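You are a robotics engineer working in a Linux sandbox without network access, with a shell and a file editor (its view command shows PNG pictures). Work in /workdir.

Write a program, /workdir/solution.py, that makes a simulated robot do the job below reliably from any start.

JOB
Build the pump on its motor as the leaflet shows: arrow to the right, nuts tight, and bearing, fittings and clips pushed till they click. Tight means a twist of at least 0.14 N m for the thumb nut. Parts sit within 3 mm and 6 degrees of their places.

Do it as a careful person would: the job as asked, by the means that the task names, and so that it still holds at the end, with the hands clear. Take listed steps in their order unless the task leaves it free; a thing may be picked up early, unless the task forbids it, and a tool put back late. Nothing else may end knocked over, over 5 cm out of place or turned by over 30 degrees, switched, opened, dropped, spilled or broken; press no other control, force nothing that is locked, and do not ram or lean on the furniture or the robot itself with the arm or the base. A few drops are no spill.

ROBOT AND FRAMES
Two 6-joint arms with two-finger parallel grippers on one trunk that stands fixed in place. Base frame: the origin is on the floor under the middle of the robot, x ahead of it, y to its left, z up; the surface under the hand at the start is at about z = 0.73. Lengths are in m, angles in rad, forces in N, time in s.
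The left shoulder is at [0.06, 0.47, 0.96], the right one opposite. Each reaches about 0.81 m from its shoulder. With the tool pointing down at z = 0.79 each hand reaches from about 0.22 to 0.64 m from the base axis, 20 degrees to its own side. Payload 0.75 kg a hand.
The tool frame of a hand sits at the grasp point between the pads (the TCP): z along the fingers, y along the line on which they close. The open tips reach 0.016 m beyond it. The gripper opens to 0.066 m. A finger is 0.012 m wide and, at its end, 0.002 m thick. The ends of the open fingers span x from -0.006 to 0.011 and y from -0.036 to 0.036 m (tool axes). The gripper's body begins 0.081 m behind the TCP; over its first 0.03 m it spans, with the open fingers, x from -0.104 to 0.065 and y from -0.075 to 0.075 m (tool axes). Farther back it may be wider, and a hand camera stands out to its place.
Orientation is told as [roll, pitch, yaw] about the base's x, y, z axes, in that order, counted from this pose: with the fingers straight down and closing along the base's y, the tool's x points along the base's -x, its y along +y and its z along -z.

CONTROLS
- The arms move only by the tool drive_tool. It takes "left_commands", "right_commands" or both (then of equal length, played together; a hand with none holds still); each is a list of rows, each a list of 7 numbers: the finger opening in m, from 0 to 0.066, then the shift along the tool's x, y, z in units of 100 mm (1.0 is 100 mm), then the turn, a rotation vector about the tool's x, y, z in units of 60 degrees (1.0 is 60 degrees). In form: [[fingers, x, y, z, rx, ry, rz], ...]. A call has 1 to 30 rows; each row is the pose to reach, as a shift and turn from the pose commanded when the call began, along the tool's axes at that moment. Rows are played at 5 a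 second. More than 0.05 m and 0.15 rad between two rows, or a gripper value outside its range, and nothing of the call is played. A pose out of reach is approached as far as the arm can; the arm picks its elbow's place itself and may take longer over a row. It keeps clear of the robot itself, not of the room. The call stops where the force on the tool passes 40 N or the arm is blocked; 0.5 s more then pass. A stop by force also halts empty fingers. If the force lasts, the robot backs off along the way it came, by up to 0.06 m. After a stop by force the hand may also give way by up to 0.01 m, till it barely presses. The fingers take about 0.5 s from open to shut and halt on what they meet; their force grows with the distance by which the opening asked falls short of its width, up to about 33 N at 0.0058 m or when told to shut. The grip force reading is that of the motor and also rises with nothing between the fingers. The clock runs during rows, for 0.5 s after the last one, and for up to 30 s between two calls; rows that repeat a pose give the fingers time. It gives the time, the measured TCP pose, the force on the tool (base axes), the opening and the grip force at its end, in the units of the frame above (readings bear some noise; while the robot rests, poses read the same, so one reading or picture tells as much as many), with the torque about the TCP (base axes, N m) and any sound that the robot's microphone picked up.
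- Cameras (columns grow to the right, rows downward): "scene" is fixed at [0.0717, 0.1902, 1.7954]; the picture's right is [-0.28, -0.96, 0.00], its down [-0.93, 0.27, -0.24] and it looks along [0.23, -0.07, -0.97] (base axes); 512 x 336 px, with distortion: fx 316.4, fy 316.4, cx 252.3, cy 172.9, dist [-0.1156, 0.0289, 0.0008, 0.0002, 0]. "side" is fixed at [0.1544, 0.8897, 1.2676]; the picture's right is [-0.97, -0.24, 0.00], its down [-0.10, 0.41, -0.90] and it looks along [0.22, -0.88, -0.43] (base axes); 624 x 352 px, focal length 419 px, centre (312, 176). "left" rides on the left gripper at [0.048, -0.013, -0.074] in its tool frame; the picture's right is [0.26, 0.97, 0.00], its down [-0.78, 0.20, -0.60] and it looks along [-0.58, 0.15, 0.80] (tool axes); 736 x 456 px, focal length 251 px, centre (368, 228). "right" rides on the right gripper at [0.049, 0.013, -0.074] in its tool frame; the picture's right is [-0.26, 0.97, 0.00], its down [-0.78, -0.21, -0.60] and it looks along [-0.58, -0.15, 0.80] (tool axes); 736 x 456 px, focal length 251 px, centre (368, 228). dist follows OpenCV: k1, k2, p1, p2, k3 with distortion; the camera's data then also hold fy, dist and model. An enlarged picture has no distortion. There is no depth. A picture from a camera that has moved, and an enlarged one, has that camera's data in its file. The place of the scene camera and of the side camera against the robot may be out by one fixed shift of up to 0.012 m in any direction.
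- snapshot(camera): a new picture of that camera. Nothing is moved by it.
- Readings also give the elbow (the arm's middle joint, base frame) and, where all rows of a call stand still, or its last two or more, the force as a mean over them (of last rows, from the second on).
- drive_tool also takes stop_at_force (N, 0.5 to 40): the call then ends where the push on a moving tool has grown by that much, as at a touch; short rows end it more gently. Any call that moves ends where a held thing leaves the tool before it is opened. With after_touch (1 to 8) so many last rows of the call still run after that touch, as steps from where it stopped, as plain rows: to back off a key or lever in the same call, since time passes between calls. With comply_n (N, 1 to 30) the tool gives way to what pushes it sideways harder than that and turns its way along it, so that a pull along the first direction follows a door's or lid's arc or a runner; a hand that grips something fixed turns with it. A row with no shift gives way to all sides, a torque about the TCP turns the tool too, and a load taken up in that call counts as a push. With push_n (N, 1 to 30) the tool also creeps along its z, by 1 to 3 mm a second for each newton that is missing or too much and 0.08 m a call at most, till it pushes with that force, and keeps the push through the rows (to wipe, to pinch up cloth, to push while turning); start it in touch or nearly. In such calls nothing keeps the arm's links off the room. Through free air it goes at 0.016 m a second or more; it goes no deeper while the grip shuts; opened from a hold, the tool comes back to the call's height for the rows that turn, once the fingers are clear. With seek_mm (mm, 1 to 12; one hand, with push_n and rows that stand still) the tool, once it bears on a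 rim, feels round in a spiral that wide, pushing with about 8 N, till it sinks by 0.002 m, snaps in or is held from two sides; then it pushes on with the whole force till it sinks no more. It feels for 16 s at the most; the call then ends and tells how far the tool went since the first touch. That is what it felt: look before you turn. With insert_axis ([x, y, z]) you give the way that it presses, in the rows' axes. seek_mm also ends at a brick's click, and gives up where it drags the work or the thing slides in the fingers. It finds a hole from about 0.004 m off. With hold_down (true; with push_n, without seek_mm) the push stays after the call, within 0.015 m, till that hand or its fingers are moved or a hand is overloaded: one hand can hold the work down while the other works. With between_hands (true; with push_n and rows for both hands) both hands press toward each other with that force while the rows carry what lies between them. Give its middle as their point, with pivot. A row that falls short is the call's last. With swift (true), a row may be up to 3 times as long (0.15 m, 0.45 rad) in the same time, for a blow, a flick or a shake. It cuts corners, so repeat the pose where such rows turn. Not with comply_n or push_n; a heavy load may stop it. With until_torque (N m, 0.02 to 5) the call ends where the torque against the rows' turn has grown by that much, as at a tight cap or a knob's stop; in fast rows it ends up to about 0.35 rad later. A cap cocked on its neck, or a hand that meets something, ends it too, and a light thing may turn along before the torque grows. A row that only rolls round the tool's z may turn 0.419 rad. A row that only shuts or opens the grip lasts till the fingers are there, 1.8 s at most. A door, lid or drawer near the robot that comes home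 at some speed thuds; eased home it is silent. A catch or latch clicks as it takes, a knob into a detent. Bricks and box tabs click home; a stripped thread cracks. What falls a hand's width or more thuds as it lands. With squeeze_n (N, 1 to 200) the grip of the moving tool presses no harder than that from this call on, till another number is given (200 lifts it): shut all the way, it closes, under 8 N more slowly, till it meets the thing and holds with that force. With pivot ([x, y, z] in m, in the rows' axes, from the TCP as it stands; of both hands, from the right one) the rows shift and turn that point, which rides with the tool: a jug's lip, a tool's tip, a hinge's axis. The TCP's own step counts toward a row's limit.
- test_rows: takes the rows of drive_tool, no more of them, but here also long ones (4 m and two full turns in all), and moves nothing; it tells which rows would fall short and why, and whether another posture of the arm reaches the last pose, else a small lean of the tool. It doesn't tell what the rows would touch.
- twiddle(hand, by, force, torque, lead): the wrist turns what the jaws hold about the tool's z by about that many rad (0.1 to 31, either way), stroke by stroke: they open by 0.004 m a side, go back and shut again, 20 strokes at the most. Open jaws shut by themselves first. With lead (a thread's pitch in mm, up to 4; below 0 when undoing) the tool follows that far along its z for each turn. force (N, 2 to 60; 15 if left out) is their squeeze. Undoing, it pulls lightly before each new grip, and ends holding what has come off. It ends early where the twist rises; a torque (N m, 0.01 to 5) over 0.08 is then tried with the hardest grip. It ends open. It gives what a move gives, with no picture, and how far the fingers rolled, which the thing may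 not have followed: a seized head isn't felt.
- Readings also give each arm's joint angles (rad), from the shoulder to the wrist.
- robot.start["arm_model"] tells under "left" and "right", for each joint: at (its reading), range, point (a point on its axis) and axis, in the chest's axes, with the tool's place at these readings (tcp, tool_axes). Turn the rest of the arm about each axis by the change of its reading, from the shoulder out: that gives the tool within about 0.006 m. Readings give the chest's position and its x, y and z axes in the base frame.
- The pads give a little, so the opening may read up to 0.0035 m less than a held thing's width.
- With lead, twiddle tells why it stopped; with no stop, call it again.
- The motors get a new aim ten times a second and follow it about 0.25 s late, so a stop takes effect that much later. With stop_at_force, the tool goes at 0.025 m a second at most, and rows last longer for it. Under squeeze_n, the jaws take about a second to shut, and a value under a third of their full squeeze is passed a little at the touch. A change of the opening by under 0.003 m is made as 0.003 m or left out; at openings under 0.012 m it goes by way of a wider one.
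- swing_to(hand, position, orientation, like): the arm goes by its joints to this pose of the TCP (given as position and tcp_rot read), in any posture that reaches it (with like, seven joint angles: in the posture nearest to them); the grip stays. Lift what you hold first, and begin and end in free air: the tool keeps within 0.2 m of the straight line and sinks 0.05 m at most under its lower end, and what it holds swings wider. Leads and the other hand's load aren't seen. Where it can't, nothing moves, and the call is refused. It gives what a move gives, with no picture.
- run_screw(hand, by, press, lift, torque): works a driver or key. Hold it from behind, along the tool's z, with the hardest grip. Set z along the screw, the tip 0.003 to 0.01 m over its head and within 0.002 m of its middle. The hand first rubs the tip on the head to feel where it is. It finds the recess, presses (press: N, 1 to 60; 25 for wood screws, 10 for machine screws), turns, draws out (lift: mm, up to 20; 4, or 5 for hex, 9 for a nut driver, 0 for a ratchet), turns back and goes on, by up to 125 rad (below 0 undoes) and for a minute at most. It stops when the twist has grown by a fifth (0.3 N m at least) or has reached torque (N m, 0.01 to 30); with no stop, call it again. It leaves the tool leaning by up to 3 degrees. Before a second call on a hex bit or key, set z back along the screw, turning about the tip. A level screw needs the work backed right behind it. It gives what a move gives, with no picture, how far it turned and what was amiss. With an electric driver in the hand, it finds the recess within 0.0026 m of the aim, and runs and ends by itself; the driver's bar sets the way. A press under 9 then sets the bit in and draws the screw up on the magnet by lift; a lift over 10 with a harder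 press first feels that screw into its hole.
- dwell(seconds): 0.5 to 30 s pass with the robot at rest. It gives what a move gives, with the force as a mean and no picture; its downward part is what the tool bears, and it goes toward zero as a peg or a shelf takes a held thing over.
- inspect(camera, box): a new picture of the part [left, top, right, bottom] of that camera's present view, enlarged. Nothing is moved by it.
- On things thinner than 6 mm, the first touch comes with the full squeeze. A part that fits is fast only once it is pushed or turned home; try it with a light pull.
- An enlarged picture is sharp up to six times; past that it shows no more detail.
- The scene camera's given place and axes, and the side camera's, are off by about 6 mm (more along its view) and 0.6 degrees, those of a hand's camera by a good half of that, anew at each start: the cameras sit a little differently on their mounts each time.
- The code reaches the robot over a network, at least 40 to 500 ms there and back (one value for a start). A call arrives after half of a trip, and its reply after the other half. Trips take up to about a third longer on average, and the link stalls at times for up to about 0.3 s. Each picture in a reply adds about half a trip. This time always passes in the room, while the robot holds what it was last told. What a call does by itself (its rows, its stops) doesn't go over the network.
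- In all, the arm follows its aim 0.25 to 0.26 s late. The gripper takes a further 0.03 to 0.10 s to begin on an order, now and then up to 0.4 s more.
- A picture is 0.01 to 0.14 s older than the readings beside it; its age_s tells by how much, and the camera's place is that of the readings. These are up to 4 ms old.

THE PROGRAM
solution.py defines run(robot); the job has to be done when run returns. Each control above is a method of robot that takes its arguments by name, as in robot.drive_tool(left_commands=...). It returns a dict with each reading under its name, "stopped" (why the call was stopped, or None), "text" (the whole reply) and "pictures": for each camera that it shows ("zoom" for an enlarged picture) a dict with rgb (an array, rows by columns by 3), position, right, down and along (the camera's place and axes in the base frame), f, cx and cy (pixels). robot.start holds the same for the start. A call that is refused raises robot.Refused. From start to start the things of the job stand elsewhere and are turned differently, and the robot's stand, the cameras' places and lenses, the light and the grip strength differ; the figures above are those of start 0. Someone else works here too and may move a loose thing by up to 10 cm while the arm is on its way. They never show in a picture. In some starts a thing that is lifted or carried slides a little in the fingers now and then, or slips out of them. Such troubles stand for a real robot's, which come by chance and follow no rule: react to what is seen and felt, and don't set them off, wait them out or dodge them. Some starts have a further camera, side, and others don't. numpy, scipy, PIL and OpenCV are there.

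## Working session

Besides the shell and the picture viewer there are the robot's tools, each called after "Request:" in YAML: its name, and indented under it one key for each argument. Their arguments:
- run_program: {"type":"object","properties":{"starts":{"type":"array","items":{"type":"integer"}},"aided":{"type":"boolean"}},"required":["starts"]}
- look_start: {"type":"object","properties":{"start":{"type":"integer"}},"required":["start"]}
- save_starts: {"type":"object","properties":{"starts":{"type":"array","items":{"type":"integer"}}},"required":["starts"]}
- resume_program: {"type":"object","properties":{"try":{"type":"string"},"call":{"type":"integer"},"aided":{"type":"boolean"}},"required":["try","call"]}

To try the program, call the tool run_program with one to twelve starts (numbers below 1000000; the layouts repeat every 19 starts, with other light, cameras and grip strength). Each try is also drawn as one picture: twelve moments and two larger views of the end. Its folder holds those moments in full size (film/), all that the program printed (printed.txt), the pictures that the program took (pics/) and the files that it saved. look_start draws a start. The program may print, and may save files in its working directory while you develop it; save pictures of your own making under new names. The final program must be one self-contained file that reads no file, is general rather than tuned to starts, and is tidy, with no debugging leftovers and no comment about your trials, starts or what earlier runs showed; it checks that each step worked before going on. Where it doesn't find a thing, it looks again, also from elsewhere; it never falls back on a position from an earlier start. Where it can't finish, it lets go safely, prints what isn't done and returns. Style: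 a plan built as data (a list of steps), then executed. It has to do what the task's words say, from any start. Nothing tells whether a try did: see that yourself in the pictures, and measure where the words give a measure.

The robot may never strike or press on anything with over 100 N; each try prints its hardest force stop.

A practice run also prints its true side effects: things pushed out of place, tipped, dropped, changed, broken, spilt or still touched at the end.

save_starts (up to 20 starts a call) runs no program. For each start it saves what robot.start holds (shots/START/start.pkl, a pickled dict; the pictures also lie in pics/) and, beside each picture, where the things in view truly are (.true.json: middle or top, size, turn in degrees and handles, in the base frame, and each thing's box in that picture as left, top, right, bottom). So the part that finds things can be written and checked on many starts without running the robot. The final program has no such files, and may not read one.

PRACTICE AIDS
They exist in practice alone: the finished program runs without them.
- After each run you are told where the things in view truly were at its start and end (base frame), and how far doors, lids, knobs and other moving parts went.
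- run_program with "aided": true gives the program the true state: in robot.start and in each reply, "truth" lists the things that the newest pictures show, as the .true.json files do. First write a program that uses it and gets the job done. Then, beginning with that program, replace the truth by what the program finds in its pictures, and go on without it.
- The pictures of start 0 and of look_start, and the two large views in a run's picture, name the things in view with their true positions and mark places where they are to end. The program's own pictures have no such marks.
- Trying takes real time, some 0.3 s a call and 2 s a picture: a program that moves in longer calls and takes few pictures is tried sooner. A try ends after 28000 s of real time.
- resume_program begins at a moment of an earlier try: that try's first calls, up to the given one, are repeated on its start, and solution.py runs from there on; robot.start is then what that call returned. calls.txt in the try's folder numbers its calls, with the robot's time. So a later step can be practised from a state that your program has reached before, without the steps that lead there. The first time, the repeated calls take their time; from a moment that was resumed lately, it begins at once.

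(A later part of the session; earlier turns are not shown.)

```bash
cd /workdir; sed -n 1560,2010p dev/final_066.py
```

```text
def raised(pose, height):
    return shift(z=height) @ pose


def within_reach(arm, tool):
    """The pose, drawn level toward the shoulder if the arm needs that."""
    for _ in range(60):
        if arm.linkage.slack(tool) > 0.015:
            break
        tool = moved(tool, unit((arm.linkage.shoulder - tool[:3, 3]) * (1, 1, 0)) * 0.01)
    return tool


class Place:
    """Placements of a part, each with its symmetric twins, and what every arm's grasps cost at them."""

    def __init__(self, bench, arms, kind, poses, lift, play, things=None, grasps=None, final=False, daring=0.0):
        self.bench, self.arms, self.grasps, self.play, self.things = bench, arms, grasps or kind.grasps, play, things
        self.approach = [*(lift * k / 3 for k in (1, 2, 3)), *(lift + 0.025 * k * Z for k in (1, 2, 3, 4))]
        self.daring = daring
        self.poses, self.clouds = np.array(poses)[:, None] @ spins(kind.folds), {}
        self.tools = self.poses[None] @ np.array([inv(grasp.pose) for grasp in self.grasps])[:, None, None]
        usable = self.tools[..., 2, 2] < 0.05
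        tools = self.tools[usable]
        widths = np.broadcast_to(np.array([g.width + play for g in self.grasps])[:, None, None], usable.shape)[usable]
        lowest = (tools[:, 2, 3] - TABLE + (tools[:, 2, :3] @ PALM.vertices().T).min(axis=1) - PALM_MARGIN,
                  tools[:, 2, 3] - TABLE + (tools[:, 2, :3] @ fingers(0).vertices().T).min(axis=1)
                  - widths / 2 * np.abs(tools[:, 2, 1]))
        lean = np.arctan2(-tools[:, 2, 0], -tools[:, 2, 2])
        cost = (penalty(lowest[0], 0.02, 0.002) + penalty(lowest[1], 0.003, 0.001) + (lean - 0.35) ** 2
                + tools[:, 2, 1] ** 2 + 15 * final * np.maximum(np.abs(lean) - 0.73, 0) ** 2)
        for bad in bench.shunned:
            cost += 1.5 * ((np.linalg.norm(tools[:, :3, 3] - bad[:3, 3], axis=1) < 0.02)
                           & ((tools[:, :3, :3] * bad[:3, :3]).sum(axis=(1, 2)) > 2.8))
        usable[usable], tools, cost = np.isfinite(cost), tools[np.isfinite(cost)], cost[np.isfinite(cost)]
        self.cost = np.full((len(arms), *usable.shape), np.inf)
        for costs, arm in zip(self.cost, arms):
            costs[usable] = cost + np.maximum(discomfort(arm, tools), 0.5 * discomfort(arm, shift(*lift) @ tools))
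        if final:
            self.cost += np.array([grasp.clumsy for grasp in self.grasps])[:, None, None]
        self.best, self.checked = self.cost.min(axis=3), set()

    def twin(self, stance):
        return int(self.cost[stance].argmin())

    def confirm(self, stance):
        """Adds the cost of nearby obstacles to the best twin of (arm, grasp, placement); true if that was known."""
        (a, g, m), s = stance, self.twin(stance)
        if (*stance, s) in self.checked:
            return True
        without = self.things[m] if self.things else None
        if without not in self.clouds:
            self.clouds[without] = self.bench.obstacles(without)
        width, room = self.grasps[g].width, np.inf
        for offset, play in [(0 * Z, -0.002), *((offset, self.play) for offset in (0 * Z, *self.approach))]:
            if room > -self.daring:
                room = min(room, self.bench.clearance(self.arms[a], moved(self.tools[g, m, s], offset),
                                                      min(width + play, WIDEST), self.clouds[without]))
        self.cost[a, g, m, s] += (2 + 2000 * self.daring) * penalty(room, 0.005, 0.0003 - self.daring)
        self.best[stance] = self.cost[stance].min()
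        self.checked.add((*stance, s))
        return False

    def describe(self, stance):
        """The stance's arm, grasp and pose of the part."""
        return self.arms[stance[0]], self.grasps[stance[1]], self.poses[stance[2], self.twin(stance)]

    def choice(self):
        """The cheapest stance of all, if there is one."""
        while np.isfinite(self.best.min()):
            stance = cheapest(self.best + np.array([grasp.cost for grasp in self.grasps])[:, None])
            if self.confirm(stance):
                return self.describe(stance)
        return None


class Leg:
    """One carry: which arm takes which thing by which grasp, and where it rests it if it can't go to its seat."""

    def __init__(self, arm, grasp, pose, thing, rest=None, cost=0.0, daring=0.0):
        self.arm, self.grasp, self.pick, self.thing = arm, grasp, pose @ inv(grasp.pose), thing
        self.rest, self.cost, self.daring = rest, cost, daring


def first_leg(source, seat, relays=None):
    """The first carry of the cheapest way from the source to the seat, with up to two rests on the table."""
    grip = np.array([grasp.cost for grasp in source.grasps])[:, None]
    while True:
        onward = [seat.best + grip]
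        for _ in range(2 if relays else 0):
            resting = (relays.best + onward[-1].min(axis=2, keepdims=True)).min(axis=(0, 1)) + RELAY_COST
            onward.append(relays.best + resting + grip)
        totals = [source.best + costs.min(axis=2, keepdims=True) for costs in onward]
        rests = int(np.argmin([total.min() for total in totals]))
        if not np.isfinite(totals[rests].min()):
            return None
        stances = [(source, cheapest(totals[rests]))]
        for left in range(rests, -1, -1):
            a, g, _ = stances[-1][1]
            m = int(onward[left][a, g].argmin())
            stances.append((relays if left else seat, (a, g, m)))
            if left:
                stances.append((relays, (*cheapest(relays.best[..., m] + onward[left - 1].min(axis=2)), m)))
        if all([place.confirm(stance) for place, stance in stances]):
            (_, start), (_, end) = stances[:2]
            return Leg(*source.describe(start), source.things[start[2]], relays.describe(end)[2] if rests else None,
                       totals[rests].min())


def relay_poses(bench, kind):
    """Resting poses on free spots of the table, no nearer to its edge than things were found."""
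    spots = GRID[54:300:7, 220:-220:7, :2].reshape(-1, 2)
    spots = spots[spots[:, 0] > bench.nearest + 0.02]
    room = cKDTree(bench.obstacles()[:, :2]).query(spots)[0] - kind.radius
    costs = [np.linalg.norm(spots - wanted, axis=1) + 0.2 * penalty(room, 0.05, 0.008) for wanted in RELAY_SPOTS]
    return [shift(*spots[cost.argmin()], TABLE) @ yaw @ rest
            for cost in costs for rest in kind.rests for yaw in kind.yaws(rest)]


class Way:
    """Finds a hand's way to a pose: straight up, across over whatever lies between, and straight down."""

    def __init__(self, bench, arm):
        self.bench, self.arm, self.obstacles = bench, arm, bench.obstacles()
        hand = fingers(arm.opening).add(PALM)
        self.hand = (hand.add(arm.held.kind.shape, arm.held.pose) if arm.held else hand).vertices()

    def probe(self, posture):
        arm, tool = self.arm, self.arm.tool_at(posture)
        return posture, apply(tool, self.hand), self.bench.clearance(arm, tool, arm.opening, self.obstacles, arm.held)

    def room(self, postures):
        def between(a, b):
            stride, least = np.linalg.norm(a[1] - b[1], axis=1).max(), min(a[2], b[2])
            if stride < 0.008 or least < 0 or a[2] + b[2] - stride > 2 * HEADROOM:
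                return least
            middle = self.probe((a[0] + b[0]) / 2)
            return min(between(a, middle), between(middle, b))
        probes = [self.probe(posture) for posture in postures]
        return min(between(a, b) for a, b in zip(probes, probes[1:]))

    def lowest(self, tool):
        return apply(tool, self.hand)[:, 2].min()

    def climbs(self, goal):
        """The postures from either end up to the lowest level at which the way across is free."""
        arm, ways = self.arm, []
        tools, ends = (arm.tool(), goal), [arm.posture(), arm.posture_for(goal)]
        if np.isnan(ends).any():
            raise Setback("out of reach")
        tightest = np.clip([self.probe(end)[2] for end in ends], (-1, 0), HEADROOM)
        least = max(self.lowest(tool) for tool in tools) if arm.held else 0
        for level in (least, *(level for level in LEVELS if level > least)):
            rises = [level - self.lowest(tool) for tool in tools]
            tops = [within_reach(arm, raised(tool, rise)) if rise > 0 else tool for tool, rise in zip(tools, rises)]
            try:
                up, down = ([end, *arm.line(tool, top, RUNG)] for end, tool, top in zip(ends, tools, tops))
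            except Setback:
                continue
            spare = [self.room(part) - min(room, 0.5 * room) + 0.001 for part, room in zip((up, down), tightest)]
            ways.append((min(*spare, 0.5 * (self.room([up[-1], down[-1]]) - HEADROOM)), up, down))
            if ways[-1][0] >= 0:
                break
        spare, up, down = max(ways, key=lambda way: way[0], default=(-1, None, None))
        if spare < -0.005:
            raise Setback(f"no free way for the {arm.side} arm")
        return up, down

    def low(self, up, down):
        """The way across in short steps, sunk as near to the table as the things on it allow."""
        def depth(shaft):
            return len(list(itertools.takewhile(
                lambda posture: np.isfinite(posture).all() and self.probe(posture)[2] > HEADROOM, shaft[1:])))
        arm, level = self.arm, self.lowest(self.arm.tool_at(up[-1]))
        stride = np.linalg.norm(self.probe(up[-1])[1] - self.probe(down[-1])[1], axis=1).max()
        shafts = [[top, *(arm.posture_for(raised(arm.tool_at(top), rung - self.lowest(arm.tool_at(top))))
                          for rung in np.arange(level - RUNG, CARRY_LEVEL - RUNG / 2, -RUNG))]
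                  for top in np.linspace(up[-1], down[-1], int(1.2 * stride / RUNG) + 2)[1:-1]]
        shafts = [up[::-1], *shafts, down[::-1]]
        depths = [depth(shaft) for shaft in shafts]
        rungs = [len(up) - 1, *(min(depths[max(k - 1, 0):k + 3]) for k in range(len(shafts) - 1)), len(down) - 1]
        return [shaft[k] for shaft, a, b in zip(shafts, rungs, rungs[1:])
                for k in np.linspace(a, b, abs(b - a) + 1).round().astype(int)]


def travel(bench, arm, goal):
    """Takes the hand to the pose; with a load it goes slowly and low, so that what slips doesn't fall far."""
    way = Way(bench, arm)
    up, down = way.climbs(goal)
    if arm.follow(way.low(up, down) if arm.held else [*up[1:], up[-1], down[-1], *down[::-1]]):
        raise Setback(f"the {arm.side} arm was stopped on its way")


# ---------------------------------------------------------------- looking round, picking up and putting down

PICK_PLAY, RELEASE_PLAY = 0.010, 0.005
HOVER, DARING = 0.06, 0.005
MOTOR_LOOKS = [(0, 0.45, 0.3), (0.6, 0.4, 0.24), (-0.6, 0.4, 0.24), (0, 0.75, 0.23), (1.2, 0.2, 0.24), (0, 0.45, 0.22)]
TABLE_LOOKS = [(0.42, 0.1, 0.3), (0.3, 0.12, 0), (0.3, 0.2, -0.3), (0.3, 0.42, 0), (0.42, 0.42, 0.3)]


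class Workshop:
    """The two arms, their eyes and the table, with the moves that all steps share."""

    def __init__(self, robot):
        self.robot, self.errors = robot, Errors()
        self.arms = [Arm(robot, side, self.errors) for side in HANDS]
        self.eyes = Eyes(self.errors)
        self.bench = Bench(self.eyes)
        self.chance = np.random.default_rng(0)

    def parked(self, arm):
        return norm(arm.tool()[:3, 3] - PARKED[arm.side]) < 0.04

    def park(self, arm):
        if not self.parked(arm):
            travel(self.bench, arm, frame(FINGERS_DOWN, PARKED[arm.side]))

    def go(self, arm, tool):
        self.park(self.arms[arm is self.arms[0]])
        travel(self.bench, arm, within_reach(arm, tool))

    def look_at(self, arm, point, yaw=0.0, lean=0.45, distance=0.22):
        """Brings the hand's camera to bear on the point, turned by `yaw` from the way the shoulder sees it."""
        axes = leaning(heading(point - arm.linkage.shoulder) + yaw * arm.outward, lean)
        ray = axes @ arm.camera[:3, :3] @ unit([0, -0.42, 1])
        self.go(arm, frame(axes, point - ray * distance - axes @ arm.camera[:3, 3]))

    def look_round(self, arm, point):
        """Scans the table round the point from above."""
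        self.look_at(arm, np.append(point[:2], TABLE), lean=0.1, distance=0.33)
        arm.grip(WIDEST)
        self.bench.scan(arm)

    def calibrate(self):
        """Finds the fingers, the motor and the leaflet, and with them the errors of both arms."""
        for arm in self.arms:
            if arm.linkage.slack(arm.tool()) < 0.008:
                arm.unbend(PARKED[arm.side])
            self.park(arm)
            self.eyes.find_fingers(arm)
            arm.grip(WIDEST)
        for arm, y in itertools.product(self.arms, (0.05, 0.16, -0.04)):
            self.go(arm, frame(FINGERS_DOWN, (0.37, y * arm.outward, 1.06)))
            found = self.eyes.spot_motor(arm)
            if found is not None:
                break
        else:
            raise Setback("the motor can't be found")
        self.errors.motor_guess = shift(*found[:2, 3], MOTOR_FOOT)
        glances = []
        for arm in self.arms:
            good = 0
            for look in MOTOR_LOOKS * 2:
                if good < len(MOTOR_LOOKS):
                    self.look_at(arm, apply(self.errors.motor(), 0.08 * Z), *look)
                    good += self.eyes.see_pump(arm, rough=good < 2).good
            if good < 3:
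                raise Setback(f"the {arm.side} camera can't make out the motor")
            for y in (-0.05, 0.15):
                self.go(arm, frame(leaning(-0.26 * arm.outward, 0.7), (0.44, found[1, 3] + y * arm.outward, 1.04)))
                glances.append(self.bench.glance(arm))
        self.bench.find_leaflet(glances)

    def survey(self, wanted=None):
        """Looks over the table, from other places each time, or just till it finds a thing of the wanted kind."""
        for arm in sorted(self.arms, key=lambda arm: abs(arm.tool()[1, 3])):
            for x, y, lean in TABLE_LOOKS:
                stray = self.chance.uniform(-1, 1, 3) * (0.06, 0.1, 0.5) * (wanted is not None)
                self.go(arm, frame(leaning(stray[2] - 0.26 * arm.outward, lean),
                                   (x + stray[0], y * arm.outward + stray[1], 1.04)))
                self.bench.scan(arm)
                if self.bench.of_kind(wanted):
                    return
        if wanted is None:
            self.bench.nearest = min([self.bench.nearest, *(thing.middle()[0] for thing in self.bench.things)])

    def search_pump(self, kind):
        """Looks with either hand for a part that has come to lie on the pump."""
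        for arm in sorted(self.arms, key=self.parked):
            self.look_at(arm, apply(self.errors.motor(), 0.15 * Z), self.chance.uniform(-0.5, 0.5), 0.2, 0.2)
            if self.bench.search_pump(arm, kind):
                return

    def choose(self, kind, seats, lift):
        """The next carry for a part of this kind on its way to one of the seats."""
        for search in (self.survey, self.search_pump):
            if not self.bench.of_kind(kind):
                self.bench.fallen = kind
                search(kind)
        things = [thing for thing in self.bench.of_kind(kind) if thing.is_perched()] or self.bench.of_kind(kind)
        if not things:
            for thing in self.bench.things:
                thing.sure = False
            raise Impasse(f"no {kind.name} can be found")
        poses = [self.bench.resting(thing) for thing in things]
        source = Place(self.bench, self.arms, kind, poses, HOVER * Z, PICK_PLAY, things)
        seat = Place(self.bench, self.arms, kind, seats, lift, RELEASE_PLAY, final=True)
        leg = first_leg(source, seat)
        if leg is None or leg.cost > RELAY_COST:
            relays = Place(self.bench, self.arms, kind, relay_poses(self.bench, kind), HOVER * Z, PICK_PLAY)
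            leg = first_leg(source, seat, relays)
        leg = leg or self.makeshift(things[0], poses[0])
        return leg

    def makeshift(self, thing, pose):
        """A way to get an ill-placed thing out at all, though the hand may brush what is beside it."""
        choice = Place(self.bench, self.arms, thing.kind, [pose], HOVER * Z, PICK_PLAY, [thing],
                       thing.kind.makeshifts, daring=DARING).choice()
        if choice is None:
            self.bench.things.remove(thing)
            raise Impasse(f"there is no way to take the {thing.kind.name}")
        return Leg(*choice, thing, daring=DARING)

    def reach_round(self, leg):
        """Brings the open fingers round the thing; gives how far it is off their middle."""
        arm, thing, kind = leg.arm, leg.thing, leg.thing.kind
        hold = inv(self.bench.resting(thing)) @ leg.pick
        self.go(arm, raised(leg.pick, HOVER))
        arm.grip(leg.grasp.width + PICK_PLAY)
        self.bench.scan(arm, around=thing.middle(), radius=0.15)
        if thing not in self.bench.things:
            self.look_round(arm, thing.middle())
            raise Setback(f"the {kind.name} has been moved")
        self.bench.see(arm, thing)
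        if self.bench.clearance(arm, thing.pose @ hold, arm.opening, self.bench.obstacles(thing)) < -0.002 - leg.daring:
            raise Setback(f"something is in the way of the {kind.name}")
        for height in (0.025, 0, 0, 0):
            if arm.glide(raised(thing.pose @ hold, height)):
                raise Setback(f"the hand was stopped on its way to the {kind.name}")
            self.bench.see(arm, thing, 0.002)
            miss = apply(inv(arm.tool()) @ thing.pose @ hold, TIP) - TIP
            if np.all(np.abs(miss) < (0.0015, 0.002, 0.0012)) or not height and norm(miss) > 0.012:
                break
        if np.any(np.abs(miss) > 0.004):
            raise Setback(f"the fingers don't get round the {kind.name}")
        return miss[1] + leg.grasp.tip[1]

    def pick(self, leg):
        arm, thing, kind = leg.arm, leg.thing, leg.thing.kind
        with self.bench.attempt(leg.pick):
            aside = self.reach_round(leg)
        pose = kind.twin(inv(arm.tool()) @ thing.pose, leg.grasp.pose)
        gentle = leg.grasp.width - kind.squash if kind.squash else 0
        arm.grip(gentle - 0.008 * thing.is_perched())
        self.bench.things.remove(thing)
        arm.carry(Thing(kind, shift(y=-aside) @ pose, leg.grasp.width))
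        arm.glide(raised(arm.tool(), max(MOTOR_FOOT + STUD_TOP + 0.03 - thing.middle()[2], 0.04)
                         if thing.is_perched() else 0.04))
        if thing.is_perched():
            arm.grip(gentle)
        if not self.eyes.see_load(arm):
            raise Setback(f"the {kind.name} can't be made out in the fingers")

    def let_go(self, arm, play=RELEASE_PLAY):
        arm.grip(arm.held.width + play)
        held = arm.held
        arm.carry(None)
        return Thing(held.kind, arm.tool() @ held.pose)

    def put_down(self, arm, pose):
        self.go(arm, raised(pose @ inv(arm.held.pose), 0.03))
        self.eyes.see_load(arm)
        arm.glide(raised(pose @ inv(arm.held.pose), -0.0005), 0.005, free=False)
        self.bench.enter(self.let_go(arm, PICK_PLAY))
        arm.glide(raised(arm.tool(), HOVER))

    def holder(self):
        return next((arm for arm in self.arms if arm.held), None)

    def stance(self, arm, poses, lift, play):
        """The best of the poses for the held part, turned as suits the hand; None if none will do."""
        choice = Place(self.bench, [arm], arm.held.kind, poses, lift, play, grasps=[arm.held],
                       daring=0.0018).choice()
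        return None if choice is None else choice[2]

    def set_aside(self, arm):
        """Puts the held part on a free spot; from a little above it, if the fingers stand out below the part, and
        at worst just as it is held."""
        poses = relay_poses(self.bench, arm.held.kind)
        for height in (0, 0.005, 0.012, 0.025):
            pose = self.stance(arm, raised(poses, height), HOVER * Z, PICK_PLAY)
            if pose is not None:
                return self.put_down(arm, pose)
        depth = max(TIP[2], apply(arm.held.pose, arm.held.kind.vertices)[:, 2].max())
        return self.put_down(arm, frame(FINGERS_DOWN, (*poses[0][:2, 3], TABLE + depth + 0.003)) @ arm.held.pose)

    def fetch(self, kind, seats, lift):
        """Gets a part into a hand in a grasp that suits a seat on the motor; gives that hand and that seat."""
        for _ in range(5):
            if not self.holder():
                leg = self.choose(kind, self.errors.motor() @ seats, lift)
                self.pick(leg)
                if leg.rest is not None:
                    self.put_down(leg.arm, leg.rest)
                    continue
            arm = self.holder()
            pose = self.stance(arm, self.errors.motor() @ seats, lift, RELEASE_PLAY)
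            if pose is not None:
                return arm, inv(self.errors.motor()) @ pose
            self.set_aside(arm)
        raise Setback(f"the {kind.name} doesn't come to hand the right way")

    def regain(self):
        """After a setback: takes any push off the hands, and looks below one that has lost its part. What can't
        be made out in the fingers may be gone too, and is put down first."""
        for arm in self.arms:
            arm.ease()
            if arm.has_lost() or arm.held and arm.held.unseen > 1:
                kind, last = arm.held.kind, apply(arm.tool(), arm.held.middle())
                (self.let_go if arm.has_lost() else self.set_aside)(arm)
                self.bench.fallen = kind
                self.look_round(arm, last)
                if norm((last - self.errors.motor()[:3, 3])[:2]) < 0.07:
                    self.search_pump(kind)

    def trouble_with(self, action):
        """Runs the action; gives the trouble that it met, if any."""
        try:
            action()
        except (*TROUBLES, self.robot.Refused) as trouble:
            return trouble
        return None

    def persist(self, action, remedy=None, patience=10):
        """Repeats the action, with the remedy after each setback, till it goes through."""
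        while trouble := self.trouble_with(action):
            self.trouble_with(remedy or self.regain)
            patience -= getattr(trouble, "weight", 1)
            if patience <= 0:
                raise Setback(str(trouble))

    def stand_down(self):
        """Puts down what a hand still holds and takes both hands out of the way."""
        if self.holder():
            self.set_aside(self.holder())
        for arm in self.arms:
            self.park(arm)


# ---------------------------------------------------------------- joining parts

CHECK_LOOKS = [(0, 0.6, 0.17), (0.7, 0.5, 0.17), (-0.7, 0.5, 0.17)]
PUSHES, STIR = (7, 12, 16, 20, 24, 28, 32), 0.4
ENTERED = 0.003
TRIES = [(0, 0), (0, 0), (0, 0), (1.3, 0), (-1.3, 0), (0, 1.2), (0, -1.2), (2.6, 0), (-2.6, 0)]


class Step:
    """A part of the pump: how it is joined, its seat on its parent, over what length it slides in and with what
```

```bash
cd /workdir; sed -n 2010,2460p dev/final_066.py
```

```text
    """A part of the pump: how it is joined, its seat on its parent, over what length it slides in and with what
    play (all in mm), and by how many degrees it may be turned in its seat."""

    def __init__(self, name, kind, joint, parent, seat, entry, play, axes=None, turned=(0,)):
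        self.name, self.kind, self.joint, self.parent = name, kind, joint, parent
        self.seats = [frame(axes, np.multiply(seat, MM)) @ turn(angle * DEG * Z) for angle in turned]
        self.entry, self.play = entry * MM, play * MM


class Joint:
    """The work on a part that is laid into its seat. Poses are in the motor's frame; every part goes in against
    its own z."""

    short = 0.0

    def __init__(self, shop, step):
        self.shop, self.eyes, self.step, self.kind = shop, shop.eyes, step, step.kind
        self.places = (self.eyes.built[step.parent].pose if step.parent else np.eye(4)) @ np.array(step.seats)
        self.seat = self.place = self.places[0]
        self.lead = max(step.entry + 0.015, (STUD_TOP + 0.01 - self.seat[2, 3]) * self.seat[2, 2])
        self.arm = min(shop.arms, key=lambda arm: norm((arm.tool() - self.world())[:3, 3]))
        self.inside, self.withdrawals, self.adoptions = step.name in self.eyes.built, 0, 0

    def world(self, distance=0.0, aside=(0, 0)):
        """The part's pose so far before its seat, in the base frame."""
        return self.shop.errors.motor() @ self.seat @ shift(*aside, distance)

    def tool(self, distance, aside=(0, 0)):
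        return self.world(distance, aside) @ inv(self.arm.held.pose)

    def miss(self):
        """The step from the seat to the held part, in the seat's axes."""
        return gap(self.kind.twin(inv(self.world()) @ self.arm.tool() @ self.arm.held.pose, np.eye(4)), np.eye(4))

    def look(self):
        """Sees the held part and the pump in one picture; gives the miss."""
        arm = self.arm
        view = self.eyes.pump_top(arm, self.kind, inv(self.shop.errors.motor()) @ arm.tool() @ arm.held.pose)
        if not self.eyes.see_load(arm, view) and (self.kind.squash or not self.inside):
            raise Setback(f"the {self.step.name} can't be made out in the fingers")
        self.eyes.see_pump(arm, view, guide=self.step.parent)
        return self.miss()

    def work(self):
        """Goes through the step, from wherever it has got to."""
        if self.kind.is_plate and not self.inside and self.adoptions < 3:
            self.adopt()
        if not self.inside:
            self.fetch()
            self.shop.go(self.arm, self.tool(self.lead))
            with self.shop.bench.attempt(self.tool(self.short)):
                self.hover()
                self.enter()
        if self.arm.held:
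            self.drive()
            self.release()
        self.finish()

    def recover(self):
        """Lets go of a part that has entered its seat or sticks there. Any other is drawn back, and every second
        time put down to be taken anew."""
        if not self.inside:
            self.shop.regain()
        self.arm = arm = self.shop.holder() or self.arm
        if arm.held and not self.inside and norm(self.miss()[:3]) < self.lead + 0.01:
            back = moved(arm.tool(), self.world()[:3, 2] * (self.lead - self.miss()[2]))
            self.inside = bool(arm.glide(within_reach(arm, back), 0.005, free=False)) and self.miss()[2] < self.lead / 2
            self.withdrawals += 1
            if not self.inside and self.withdrawals % 2 == 0:
                self.shop.set_aside(arm)
        if arm.held and self.inside:
            self.release()

    def adopt(self):
        """Goes on with a plate that has slipped on to the studs; one that hangs there is pushed on its high side."""
        for thing in self.shop.bench.of_kind(self.kind):
            pose = self.kind.twin(inv(self.shop.errors.motor()) @ thing.pose, self.place)
            miss, rise = gap(pose, self.place), pose[2, :2]
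            if norm(miss[:2]) < 0.005 and miss[2] < self.step.entry - ENTERED and abs(miss[5]) < 4 * DEG:
                self.shop.bench.things.remove(thing)
                self.eyes.list_part(self.step.name, Thing(self.kind, pose))
                self.inside, self.adoptions = True, self.adoptions + 1
                if miss[2] > 0.004:
                    self.push((4, 4, 4), aside=0.016 * unit(rise) * (norm(rise) > 5 * DEG))
                self.eyes.list_part(self.step.name, Thing(self.kind, self.place))

    def fetch(self):
        self.arm, pose = self.shop.fetch(self.kind, self.places @ shift(z=self.short), self.world()[:3, 2] * self.lead)
        self.place = min(self.places, key=lambda place: norm(gap(self.kind.twin(place, pose), pose)[3:]))
        self.seat = self.kind.twin(self.place, pose)

    def hover(self):
        """Holds the part where its way in begins."""
        for _ in range(4):
            if norm(self.look()[:2]) < 0.003:
                return
            self.arm.glide(self.tool(self.lead))
        raise Setback(f"the {self.step.name} can't be held over its place")

    def line_up(self, aside):
        for _ in range(4):
            self.arm.friction.doubt()
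            self.arm.glide(self.tool(self.step.entry + 0.005, aside), 0.006)
            miss = self.look()
            if norm(miss[:2] - aside) < 1.3 * self.step.play and norm(miss[3:]) < self.step.play / self.kind.radius:
                return

    def asides(self):
        """Where to try the part round its seat: mostly along the camera's view, where sight is least sure."""
        along = unit(apply(inv(self.world()) @ self.arm.tool(), self.arm.camera[:3, 3])[:2])
        return self.step.play * np.array(TRIES) @ np.array([along, (-along[1], along[0])])

    def enter(self):
        """Tries the part in its seat's mouth, against the last miss and a little to one side, till it goes in."""
        step, trim = self.step, np.zeros(2)
        for aside in self.asides():
            self.line_up(aside)
            for beyond in (0.005, 0.008, 0.012):
                self.arm.glide(self.tool(step.entry - beyond, aside + trim), 0.003, free=False)
                miss = self.look()
                depth = step.entry - miss[2] - 0.5 * self.kind.radius * norm(miss[3:5])
                if depth > ENTERED:
                    self.inside = True
                    return
                if beyond > 0.005 and (self.kind.is_plate or depth < 0.001):
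                    break
            trim = np.clip(trim + 0.6 * (aside - miss[:2]), -0.003, 0.003)
        raise Setback(f"the {step.name} doesn't go in")

    def lean(self, force):
        """Pushes on the held part, with the hand as it has to stand for the seat."""
        arm = self.arm
        return arm.press(-force * self.world()[:3, 2], (arm.tool() @ arm.held.pose)[:3, 3], self.tool(self.miss()[2]),
                         STIR * self.kind.is_plate)

    def drive(self):
        """Slides the part on to its seat."""
        if self.miss()[2] > 0.02:
            self.arm.glide(self.tool(0.011), 0.006, free=False)
            self.look()
        self.arm.glide(self.tool(-0.001), 0.003, free=False)
        for force in (4, 8, 10):
            if self.look()[2] < 0.0015:
                break
            self.lean(force)

    def release(self):
        """Opens the fingers while they still push a little, so as not to draw the part out again."""
        arm = self.arm
        arm.ease(0.4)
        self.shop.let_go(arm)
        self.eyes.list_part(self.step.name, Thing(self.kind, self.place))
        arm.glide(raised(arm.tool(), 0.03))

    def check(self):
        """Lists the part where it is seen, from elsewhere if need be; gives its distance from the seat."""
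        name = self.step.name
        for arm, look in [(self.arm, None), *((arm, look) for look in CHECK_LOOKS for arm in self.shop.arms)]:
            if look:
                self.shop.look_at(arm, self.world()[:3, 3], *look)
            seen = self.eyes.see_built(arm, name, self.step.parent)
            if seen is not None:
                miss = gap(inv(self.place) @ seen, np.eye(4))
                step = (*np.clip(miss[:2], -0.0008, 0.0008), miss[2] * (miss[2] > 0.0015), 0, 0, miss[5])
                self.eyes.list_part(name, Thing(self.kind, self.place @ moved(np.eye(4), step)))
                return miss[2]
        self.eyes.list_part(name, None)
        self.inside = False
        self.shop.search_pump(self.kind)
        raise Setback(f"the {name} isn't seen in its place")

    def push(self, forces, done=lambda: False, aside=(0, 0)):
        """Pushes the part on with the fingertips, harder and harder."""
        shop, motor = self.shop, self.shop.errors.motor
        choice = Place(shop.bench, shop.arms, self.kind, [motor() @ self.eyes.built[self.step.name].pose @ shift(*aside)],
                       0.02 * self.world()[:3, 2], PICK_PLAY, grasps=self.kind.pushes).choice()
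        if choice is None:
            raise Setback(f"no hand can push the {self.step.name}")
        arm, grasp, pose = choice[0], choice[1], inv(motor()) @ choice[2]
        self.arm = arm

        def tool(distance):
            return motor() @ pose @ shift(z=distance) @ inv(grasp.pose)

        def look():
            self.eyes.see_pump(arm, self.eyes.pump_top(arm, self.kind, pose), guide=self.step.parent)
            return apply(inv(motor() @ pose) @ arm.tool(), grasp.tip) - apply(inv(grasp.pose), grasp.tip)
        arm.grip(grasp.width + PICK_PLAY)
        shop.go(arm, tool(self.lead))
        miss = look()
        for distance in (0.003, 0.001, 0.001, 0.001):
            arm.friction.doubt()
            arm.glide(tool(distance), 0.006)
            miss = look()
            if norm(miss[:2]) < 0.0012 and miss[2] < 0.004:
                break
        self.eyes.distrust(self.step.name)
        arm.grip(grasp.width)
        arm.glide(tool(-0.005), 0.002, free=False)
        miss = look()
        for force in forces:
            if arm.press(-force * self.world()[:3, 2], apply(arm.tool(), grasp.tip), tool(miss[2]),
                         STIR * self.kind.is_plate) or done():
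                break
            miss = look()
            if norm(miss[:2]) > 0.005:
                break
        arm.ease()
        arm.grip(grasp.width + PICK_PLAY)
        arm.glide(tool(0.025))

    def finish(self):
        if self.check() > 0.002:
            self.push((4, 8, 14))
            if self.check() > 0.0025:
                raise Setback(f"the {self.step.name} stands proud of its seat")


class Pressing(Joint):
    """A snug part with no room for the fingers beside it: it is set into its bore and pushed home from above."""

    short, loose = 0.003, False

    def drive(self):
        self.loose = True

    def finish(self):
        if self.loose:
            self.check()
            self.push((4, 8))
            self.loose = False
        super().finish()


class Draping(Joint):
    """The fingertips reach below the soft sheet, so it is let go a little above its seat."""

    short = 0.005

    def drive(self):
        self.arm.glide(self.tool(self.step.entry - 0.018), 0.004, free=False)
        self.look()
        for _ in range(3):
            hold = self.arm.held.pose
            short = max(0.007 - apply(inv(hold), TIP)[2] + 0.005 * abs(hold[0, 2]), 0) + 0.002
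            self.arm.glide(self.tool(short), 0.005, free=False)
            if self.look()[2] < short + 0.002:
                break


class Clicking(Joint):
    """A part that is pushed till it is heard to click."""

    def __init__(self, shop, step):
        super().__init__(shop, step)
        self.clicks = self.heard()
        self.forces = PUSHES[:-2] if self.seat[2, 2] > 0.5 else PUSHES

    def heard(self):
        return sum(arm.clicks for arm in self.shop.arms)

    def clicked(self):
        return self.heard() > self.clicks

    def drive(self):
        """Leans harder and harder on the part, till it clicks or the fingers slide on it. One that lies level might
        fall out unclicked, so it gets the whole force while it is held."""
        arm = self.arm
        arm.glide(self.tool(-0.001), 0.003, free=False)
        limit = arm.tool()[:3, 3] @ self.world()[:3, 2] - max(self.look()[2], 0) - 0.006
        for force in itertools.takewhile(lambda _: not self.clicked(), self.forces):
            self.lean(force)
            if self.clicked() or arm.tool()[:3, 3] @ self.world()[:3, 2] < limit:
                return
            if self.look()[2] > self.step.entry - ENTERED:
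                self.inside, self.forces = False, [more for more in self.forces if more > force] or [force]
                raise Setback(f"the {self.step.name} has been drawn out again")

    def finish(self):
        self.check()
        if not self.clicked():
            self.push(PUSHES, self.clicked)
            self.check()
        if not self.clicked():
            raise Setback(f"the {self.step.name} doesn't click")


# ---------------------------------------------------------------- turning a nut

STROKE_STEP = 7 * DEG
STROKE_HOLDS = [Grasp(KNURL, lean * DEG).pose for lean in range(0, 43, 6)]
STROKE_OPENING = 0.03
PITCH, TURNS = 0.0008, 6.0
TIGHT, WRIST_FRICTION = 0.14, 0.025


class Turning(Joint):
    """The work on a thumb nut: strokes about its stud, which the hand makes at a lean where it must."""

    turns = TURNS

    def height(self):
        return PITCH * max(TURNS - self.turns, 0)

    def at(self, hold, angles, sunk=0.0):
        """The tool's poses for a hold on the nut, so far clockwise."""
        return self.world(self.height() - sunk) @ np.array([turn(-angle * Z) for angle in angles]) @ inv(hold)

    def passable(self, arm, hold, angles):
        """Which of the angles the arm can turn to with this hold, each from the one before it."""
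        tools, obstacles = self.at(hold, angles), self.shop.bench.obstacles()
        free = (discomfort(arm, tools) < 2.2) & (arm.linkage.slack(tools) > 0.012)
        free[1:] &= ~(np.abs(np.diff(arm.posture_for(tools), axis=0)).max(axis=1) > 3 * STROKE_STEP)
        free[free] = [self.shop.bench.clearance(arm, tool, STROKE_OPENING, obstacles) > 0.002 for tool in tools[free]]
        return free

    def sweep(self, arm, hold):
        """The angles of the longest stroke that the arm can make with this hold."""
        angles = np.arange(-2 * np.pi, 2 * np.pi, STROKE_STEP)
        free = self.passable(arm, hold, angles)
        runs = [list(run) for good, run in itertools.groupby(range(len(angles)), free.__getitem__) if good]
        return angles[max(runs, key=len, default=[])]

    def swing(self, hold, angles):
        """Turns the hand through the angles; it bears down on the nut till the thread must have taken."""
        tools = self.at(hold, angles, 0.004 * (self.turns < 1))
        self.turns += len(angles) * STROKE_STEP / (2 * np.pi)
        stopped = self.arm.follow(self.arm.posture_for(tools), free=False, settle=0)
        return stopped

    def twist(self):
        """The torque with which the nut holds back the hand, from the wrist's last joint."""
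        arm, axis = self.arm, self.arm.tool()[:3, 2]
        return arm.torque @ axis / (self.world()[:3, 2] @ axis) - WRIST_FRICTION

    def fetch(self):
        super().fetch()
        self.turns = 0.0
        angles = self.sweep(self.arm, self.arm.held.pose)
        if len(angles) > 1:
            self.seat = self.seat @ turn(-angles[1] * Z)

    def drive(self):
        """Starts the nut on its thread, as far as the hand can turn it in the grasp that brought it, and watches
        that it stays on the stud."""
        hold, angles = self.arm.held.pose, np.arange(0, 2 * np.pi, STROKE_STEP)
        angles = angles[1:][np.logical_and.accumulate(self.passable(self.arm, hold, angles)[1:])]
        self.lean(4)
        for first in range(0, len(angles), 12):
            self.swing(hold, angles[first:first + 12])
            miss = self.look()
            if norm(miss[:2]) > 0.0038 or miss[2] > self.step.entry - 0.001:
                self.inside = False
                raise Setback(f"the {self.step.name} has come off its stud")

    def take(self, hold, angle):
        """Shuts the fingers on the nut where a stroke begins."""
        arm = self.arm
        self.eyes.list_part(self.step.name, Thing(self.kind, self.place @ shift(z=self.height())))
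        for _ in range(3):
            self.eyes.see_pump(arm, self.eyes.pump_top(arm, self.kind, self.place))
            tool = self.at(hold, [angle])[0]
            if norm(gap(arm.tool(), tool)[:3]) < 0.0025:
                break
            arm.friction.doubt()
            arm.glide(tool)
        arm.grip(0)
        if arm.opening < 0.015:
            raise Setback(f"the fingers don't find the {self.step.name}")

    def stroke(self, hold, angles):
        """One stroke and the way back; gives the twists that were read once the nut held back."""
        arm, done, twists, stopped = self.arm, 1, [], None
        self.take(hold, angles[0])
        while done < len(angles) and len(twists) < 3 and not stopped:
            part = angles[done:done + (2 if twists else 12 if self.turns < TURNS - 0.6 else 4)]
            done += len(part)
            stopped = self.swing(hold, part)
            if not stopped and (twists or self.twist() > 0.1 and self.turns > TURNS - 1):
                twists.append(self.twist())
                if twists[-1] > 2 * TIGHT or norm(arm.force) > 20:
                    break
        arm.grip(STROKE_OPENING)
        if stopped:
            arm.glide(raised(arm.tool(), 0.02))
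        if arm.follow(arm.posture_for(self.at(hold, angles[:done][::-1], -0.02 * bool(stopped))), settle=1):
            raise Setback(f"the hand was stopped beside the {self.step.name}")
        return twists

    def finish(self):
        """Turns the nut till two strokes out of three have read the twist that is asked for."""
        if self.turns < TURNS:
            self.check()
        self.arm, hold, angles = max(((arm, hold, self.sweep(arm, hold)) for arm in self.shop.arms for hold in STROKE_HOLDS),
                                     key=lambda way: len(way[2]) * abs(way[1][2, 2]))
        if len(angles) < 5:
            raise Setback(f"no hand can turn the {self.step.name}")
        self.arm.grip(STROKE_OPENING)
        self.shop.go(self.arm, raised(self.at(hold, angles[:1])[0], 0.025))
        twists, limit = [], max(self.turns, TURNS) + 2.5
        while sum(twist >= TIGHT for twist in twists[-3:]) < 2:
            if self.turns > limit:
                raise Setback(f"the {self.step.name} doesn't get tight")
            twists.append(max(self.stroke(hold, angles), default=0))
        self.arm.glide(raised(self.arm.tool(), 0.025))
        if self.check() > 0.003:
            raise Setback(f"the {self.step.name} stands proud of the cover")


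# ---------------------------------------------------------------- the plan

CARTRIDGES = [Step(f"cartridge {k + 1}", CARTRIDGE, Pressing, "valve plate", (*bore, 4), 8, 0.9)
              for k, bore in enumerate(BORES[[0, 1, 3, 2]])]
NUTS = [Step(f"thumb nut {k + 1}", NUT, Turning, None, (*STUDS[stud], 158), 9, 0.8)
        for k, stud in enumerate((0, 2, 1, 3))]

# A step that comes up a second time goes over a part that its neighbours may have loosened.
PLAN = [
    Step("bearing", BEARING, Clicking, None, (0, 0, 90), 11, 0.8),
    Step("bearing housing", HOUSING, Joint, None, (0, 0, 90), 77, 1.1),
    Step("diaphragm", DIAPHRAGM, Draping, None, (0, 0, 105), 55, 1.1),
    Step("valve plate", VALVE_PLATE, Joint, None, (0, 0, 116), 51, 1.1),
    *CARTRIDGES,
    *CARTRIDGES[:-1],
    Step("cover", COVER, Joint, None, (0, 0, 128), 39, 1.1, rot(-90 * DEG * Z)),
    *NUTS,
    *NUTS,
    *(Step(f"fitting {k + 1}", FITTING, Clicking, "cover", (30 * s, 0, 15), 10, 0.7, align(Z, s * X), (0, 30))
      for k, s in enumerate((1, -1))),
    *(Step(f"clip {k + 1}", CLIP, Clicking, "cover", (40 * s, 0, 6), 13, 0.5, rot(90 * DEG * Z))
      for k, s in enumerate((1, -1))),
]


def run(robot):
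    shop, waiting = Workshop(robot), list(PLAN)
    try:
        shop.persist(shop.calibrate)
        shop.persist(shop.survey)
        while waiting:
            joint = waiting[0].joint(shop, waiting[0])
            shop.persist(joint.work, joint.recover)
            print(f"Fitted: {waiting.pop(0).name}")
    except Setback as trouble:
        print(f"Stopped, as {trouble}. Not done: {', '.join(step.name for step in waiting)}")
    try:
        shop.persist(shop.stand_down, patience=3)
    except Setback as trouble:
        print(f"The hands aren't clear, as {trouble}")
```

```bash
cd /workdir; cp dev/final_066.py solution.py; grep -n "log(\|note(\|keep_scan\|trace_move\|setback(\|bends(" src/*.py | cut -c1-170
```

```text
src/f_parts.py:28:            tones.append(np.quantile(np.log(view.colours(points) + 6) @ self.mix, share))
src/f_parts.py:101:        log("   mark", self.name, round(own, 2), round(other, 2))
src/g_arm.py:174:                log("   STOP", stopped, self.joints, self.aim)
src/g_arm.py:220:        trace_move(self, goals[-1], before, way)
src/h_sight.py:46:            note("fingers", fit)
src/h_sight.py:65:        note("sight", fit)
src/h_sight.py:133:            note("load", fit)
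src/h_sight.py:153:        note("spot", fit)
src/i_bench.py:16:        logs = np.log(cv2.GaussianBlur(view.rgb.astype(np.float32), (0, 0), 0.8) + 6)
src/i_bench.py:138:        log("leaflet", centre * (1000, 1000, 57.3), scores.max())
src/i_bench.py:148:                log("gone", thing.kind.name, thing.middle() * 1000)
src/i_bench.py:179:        keep_scan(glance, marked)
src/i_bench.py:207:        log("patch", place * 1000, round(area * 1e6), tint, [k.name for k, *_ in options])
src/i_bench.py:221:        log("    ", [(f.kind.name, round(f.merit, 2)) for f in fits])
src/i_bench.py:222:        note(best.kind.name.replace(" ", "_"), best)
src/i_bench.py:248:        note("perch", fit)
src/k_work.py:111:        log("LEG", kind.name, leg.arm.side, round(leg.grasp.lean / DEG), leg.rest is None or leg.rest[:3, 2:].T,
src/k_work.py:142:            log("   miss", miss * 1000)
src/k_work.py:156:        log("   grip", arm.opening)
src/k_work.py:165:        log("   held", gap(arm.held.pose, pose) * KK, gap(arm.held.pose, leg.grasp.pose) * KK)
src/k_work.py:234:            setback(self, trouble)
src/l_join.py:51:        log("   J", (self.miss() * KK).round(1), "F", arm.force.round(), tr(self.shop, self.kind.name.split()[-1], .83))
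src/l_join.py:174:                log("   CHECK", name, miss * KK)
src/l_join.py:192:        log("   PUSH", arm.side, grasp.lean / DEG, grasp.width)
src/l_join.py:207:            log("   tip", miss * 1000)
src/l_join.py:219:            log("   pushed", force, miss * 1000)
src/l_join.py:287:            log("   leant", force)
src/m_screw.py:42:        log("   twist", round(self.turns, 2), round(self.twist(), 3), self.arm.force, tr(self.shop)[-4:])
src/m_screw.py:110:        log("   STROKES", self.arm.side, np.arccos(-hold[2, 2]) / DEG, len(angles))
src/m_screw.py:121:        log("   TIGHT", np.round(twists, 3), self.turns)
```

Request:
run_program:
  starts: [51,52]

```text
start 51: the program ran to its end; ended at 1113 s after 608 calls; force stops 3, the hardest at 47 N; side effects: none; picture: runs/066_start51/film.png
truly, at the start (base frame, m): bearing housing middle [0.632, 0.327, 0.741], turned -45.0 degrees; pump diaphragm middle [0.279, 0.244, 0.735], turned -49.0 degrees; valve plate middle [0.273, 0.027, 0.736], turned -64.0 degrees; valve cartridge middle [0.275, 0.129, 0.739], turned 122.0 degrees; valve cartridge middle [0.512, 0.075, 0.739], turned -25.0 degrees; valve cartridge middle [0.29, 0.336, 0.739], turned 147.0 degrees; valve cartridge middle [0.516, -0.14, 0.739], turned 62.0 degrees; pump cover middle [0.503, -0.305, 0.745], turned 110.0 degrees; drive bearing middle [0.329, -0.082, 0.737], turned -29.0 degrees; thumb nut middle [0.241, -0.104, 0.737], turned 72.0 degrees; thumb nut middle [0.243, -0.166, 0.737], turned -151.0 degrees; thumb nut middle [0.361, -0.139, 0.737], turned -168.0 degrees; thumb nut middle [0.387, -0.224, 0.737], turned -130.0 degrees; port fitting middle [0.469, 0.383, 0.742], turned 104.0 degrees;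 port clip middle [0.514, -0.189, 0.737], turned 169.0 degrees; port fitting middle [0.31, -0.329, 0.742], turned 125.0 degrees
truly, at the end (base frame, m): bearing housing middle [0.461, -0.05, 0.833], turned 180.0 degrees; pump diaphragm middle [0.461, -0.05, 0.889], turned 0.0 degrees; valve plate middle [0.273, 0.027, 0.736], turned -64.0 degrees; valve cartridge middle [0.275, 0.129, 0.739], turned 122.0 degrees; valve cartridge middle [0.512, 0.075, 0.739], turned -25.0 degrees; valve cartridge middle [0.29, 0.336, 0.739], turned 147.0 degrees; pump cover middle [0.503, -0.305, 0.745], turned 110.0 degrees; drive bearing middle [0.46, -0.05, 0.829], turned -59.0 degrees; thumb nut middle [0.241, -0.104, 0.737], turned 72.0 degrees; thumb nut middle [0.243, -0.166, 0.737], turned -151.0 degrees; thumb nut middle [0.361, -0.139, 0.737], turned -168.0 degrees; thumb nut middle [0.387, -0.224, 0.737], turned -130.0 degrees; port fitting middle [0.469, 0.383, 0.742], turned 104.0 degrees; port clip middle [0.514, -0.189, 0.737], turned 169.0 degrees; port fitting middle [0.31, -0.329, 0.742], turned 125.0 degrees; port clip middle [0.523, -0.413, 0.737], turned -10.0 degrees
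Fitted: bearing
Fitted: bearing housing
Stopped, as the right arm was stopped on its way. Not done: diaphragm, valve plate, cartridge 1, cartridge 2, cartridge 3, cartridge 4, cartridge 1, cartridge 2, cartridge 3, cover, thumb nut 1, thumb nut 2, thumb nut 3, thumb nut 4, thumb nut 1, thumb nut 2, thumb nut 3, thumb nut 4, fitting 1, fitting 2, clip 1, clip 2

start 52: the program ran to its end; ended at 2204 s after 1205 calls; force stops 0; side effects: none; picture: runs/066_start52/film.png
truly, at the start (base frame, m): bearing housing middle [0.304, 0.292, 0.741], turned 95.0 degrees; pump diaphragm middle [0.48, 0.481, 0.735], turned 15.0 degrees; valve plate middle [0.243, 0.58, 0.736], turned 82.0 degrees; valve cartridge middle [0.368, 0.295, 0.739], turned -27.0 degrees; valve cartridge middle [0.224, 0.369, 0.739], turned 4.0 degrees; valve cartridge middle [0.32, 0.218, 0.739], turned 101.0 degrees; valve cartridge middle [0.327, 0.142, 0.739], turned -161.0 degrees; pump cover middle [0.557, 0.022, 0.745], turned -175.0 degrees; drive bearing middle [0.232, 0.484, 0.737], turned -19.0 degrees; thumb nut middle [0.273, 0.124, 0.737], turned -36.0 degrees; thumb nut middle [0.245, -0.003, 0.737], turned 169.0 degrees; thumb nut middle [0.391, 0.104, 0.737], turned 130.0 degrees; thumb nut middle [0.442, 0.09, 0.737], turned 34.0 degrees; port fitting middle [0.353, 0.62, 0.742], turned 88.0 degrees; port clip middle [0.445, 0.027, 0.737], turned 93.0 degrees; port fitting middle [0.395, -0.123, 0.742], turned 92.0 degrees
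truly, at the end (base frame, m): bearing housing middle [0.411, 0.199, 0.833], turned 0.0 degrees; pump diaphragm middle [0.409, 0.199, 0.842], turned 0.0 degrees; valve plate middle [0.41, 0.2, 0.854], turned -90.0 degrees; valve cartridge middle [0.409, 0.217, 0.862], turned 73.0 degrees; valve cartridge middle [0.393, 0.201, 0.862], turned 74.0 degrees; valve cartridge middle [0.41, 0.184, 0.862], turned 67.0 degrees; valve cartridge middle [0.425, 0.201, 0.861], turned 107.0 degrees; pump cover middle [0.41, 0.2, 0.875], turned -90.0 degrees; drive bearing middle [0.41, 0.2, 0.829], turned -152.0 degrees; thumb nut middle [0.432, 0.178, 0.897], turned -157.0 degrees; thumb nut middle [0.388, 0.178, 0.897], turned 80.0 degrees; thumb nut middle [0.432, 0.222, 0.897], turned -12.0 degrees; thumb nut middle [0.388, 0.222, 0.897], turned 116.0 degrees; port fitting middle [0.41, 0.143, 0.874], turned 0.0 degrees; port clip middle [0.411, 0.24, 0.882], turned 89.0 degrees; port fitting middle [0.411, 0.257, 0.874], turned -2.0 degrees
Fitted: bearing
Fitted: bearing housing
Fitted: diaphragm
Fitted: valve plate
Fitted: cartridge 1
Fitted: cartridge 2
Fitted: cartridge 3
Fitted: cartridge 4
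Fitted: cartridge 1
Fitted: cartridge 2
Fitted: cartridge 3
Fitted: cover
Fitted: thumb nut 1
Fitted: thumb nut 2
Fitted: thumb nut 3
Fitted: thumb nut 4
Fitted: thumb nut 1
Fitted: thumb nut 2
Fitted: thumb nut 3
Fitted: thumb nut 4
Fitted: fitting 1
Fitted: fitting 2
Fitted: clip 1
Fitted: clip 2
```

View /workdir/runs/066_start51/film.png

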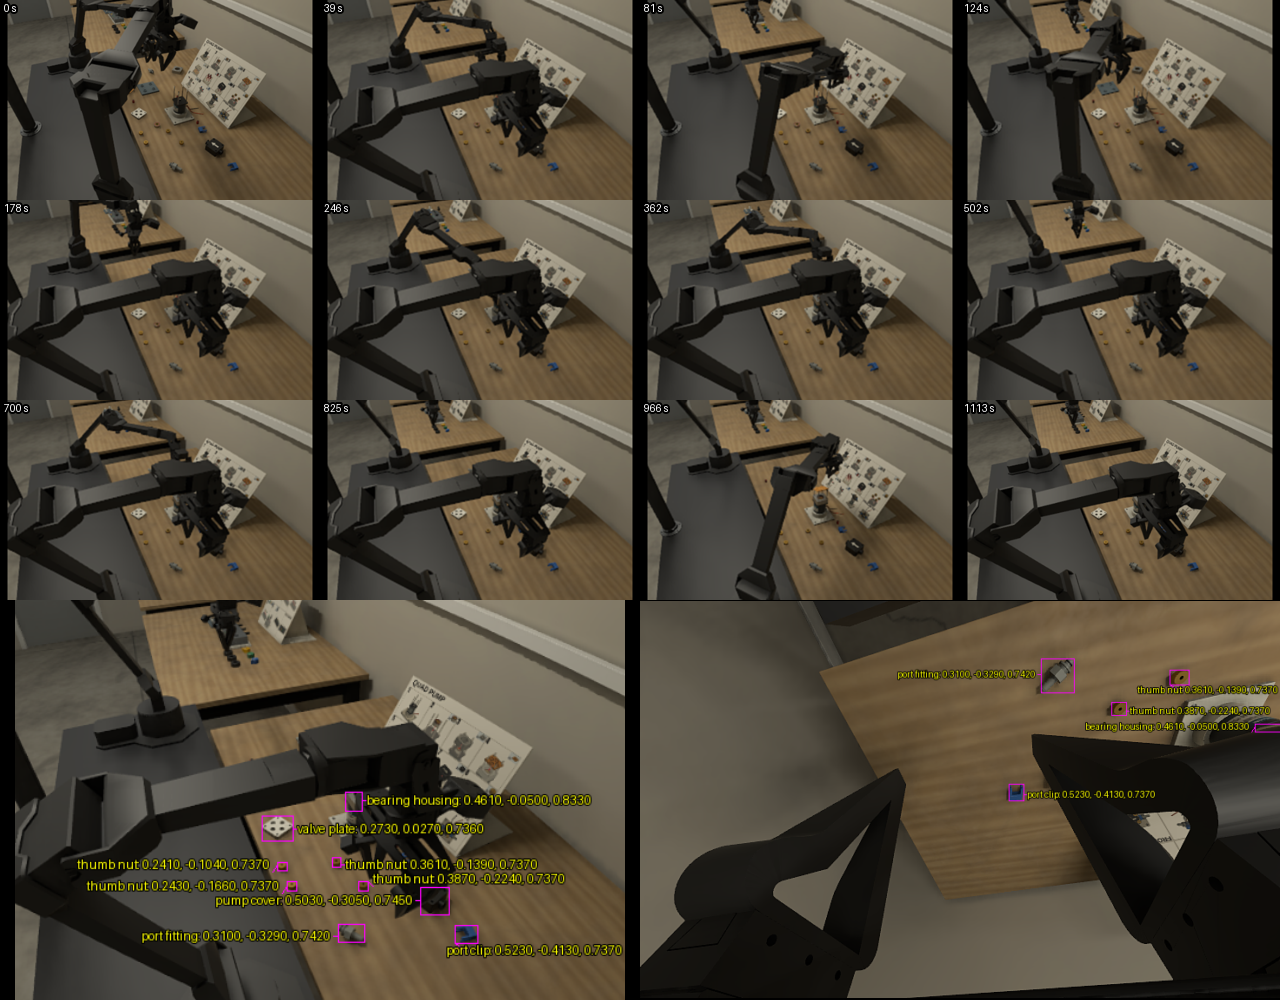

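```bash
cd /workdir/runs/066_start51; ls | head; wc -l calls.txt; grep -n "stop\|left the\|heard\|fell\|reach" calls.txt | cut -c1-260 | head -40; sed -n 1,3p calls.txt | cut -c1-400; ls pics | wc -l
```

```text
calls.txt
film
film.png
pics
printed.txt
solution.py
608 calls.txt
1 4.7 s drive_tool
2 6.3 s drive_tool
3 7.8 s drive_tool
742
```

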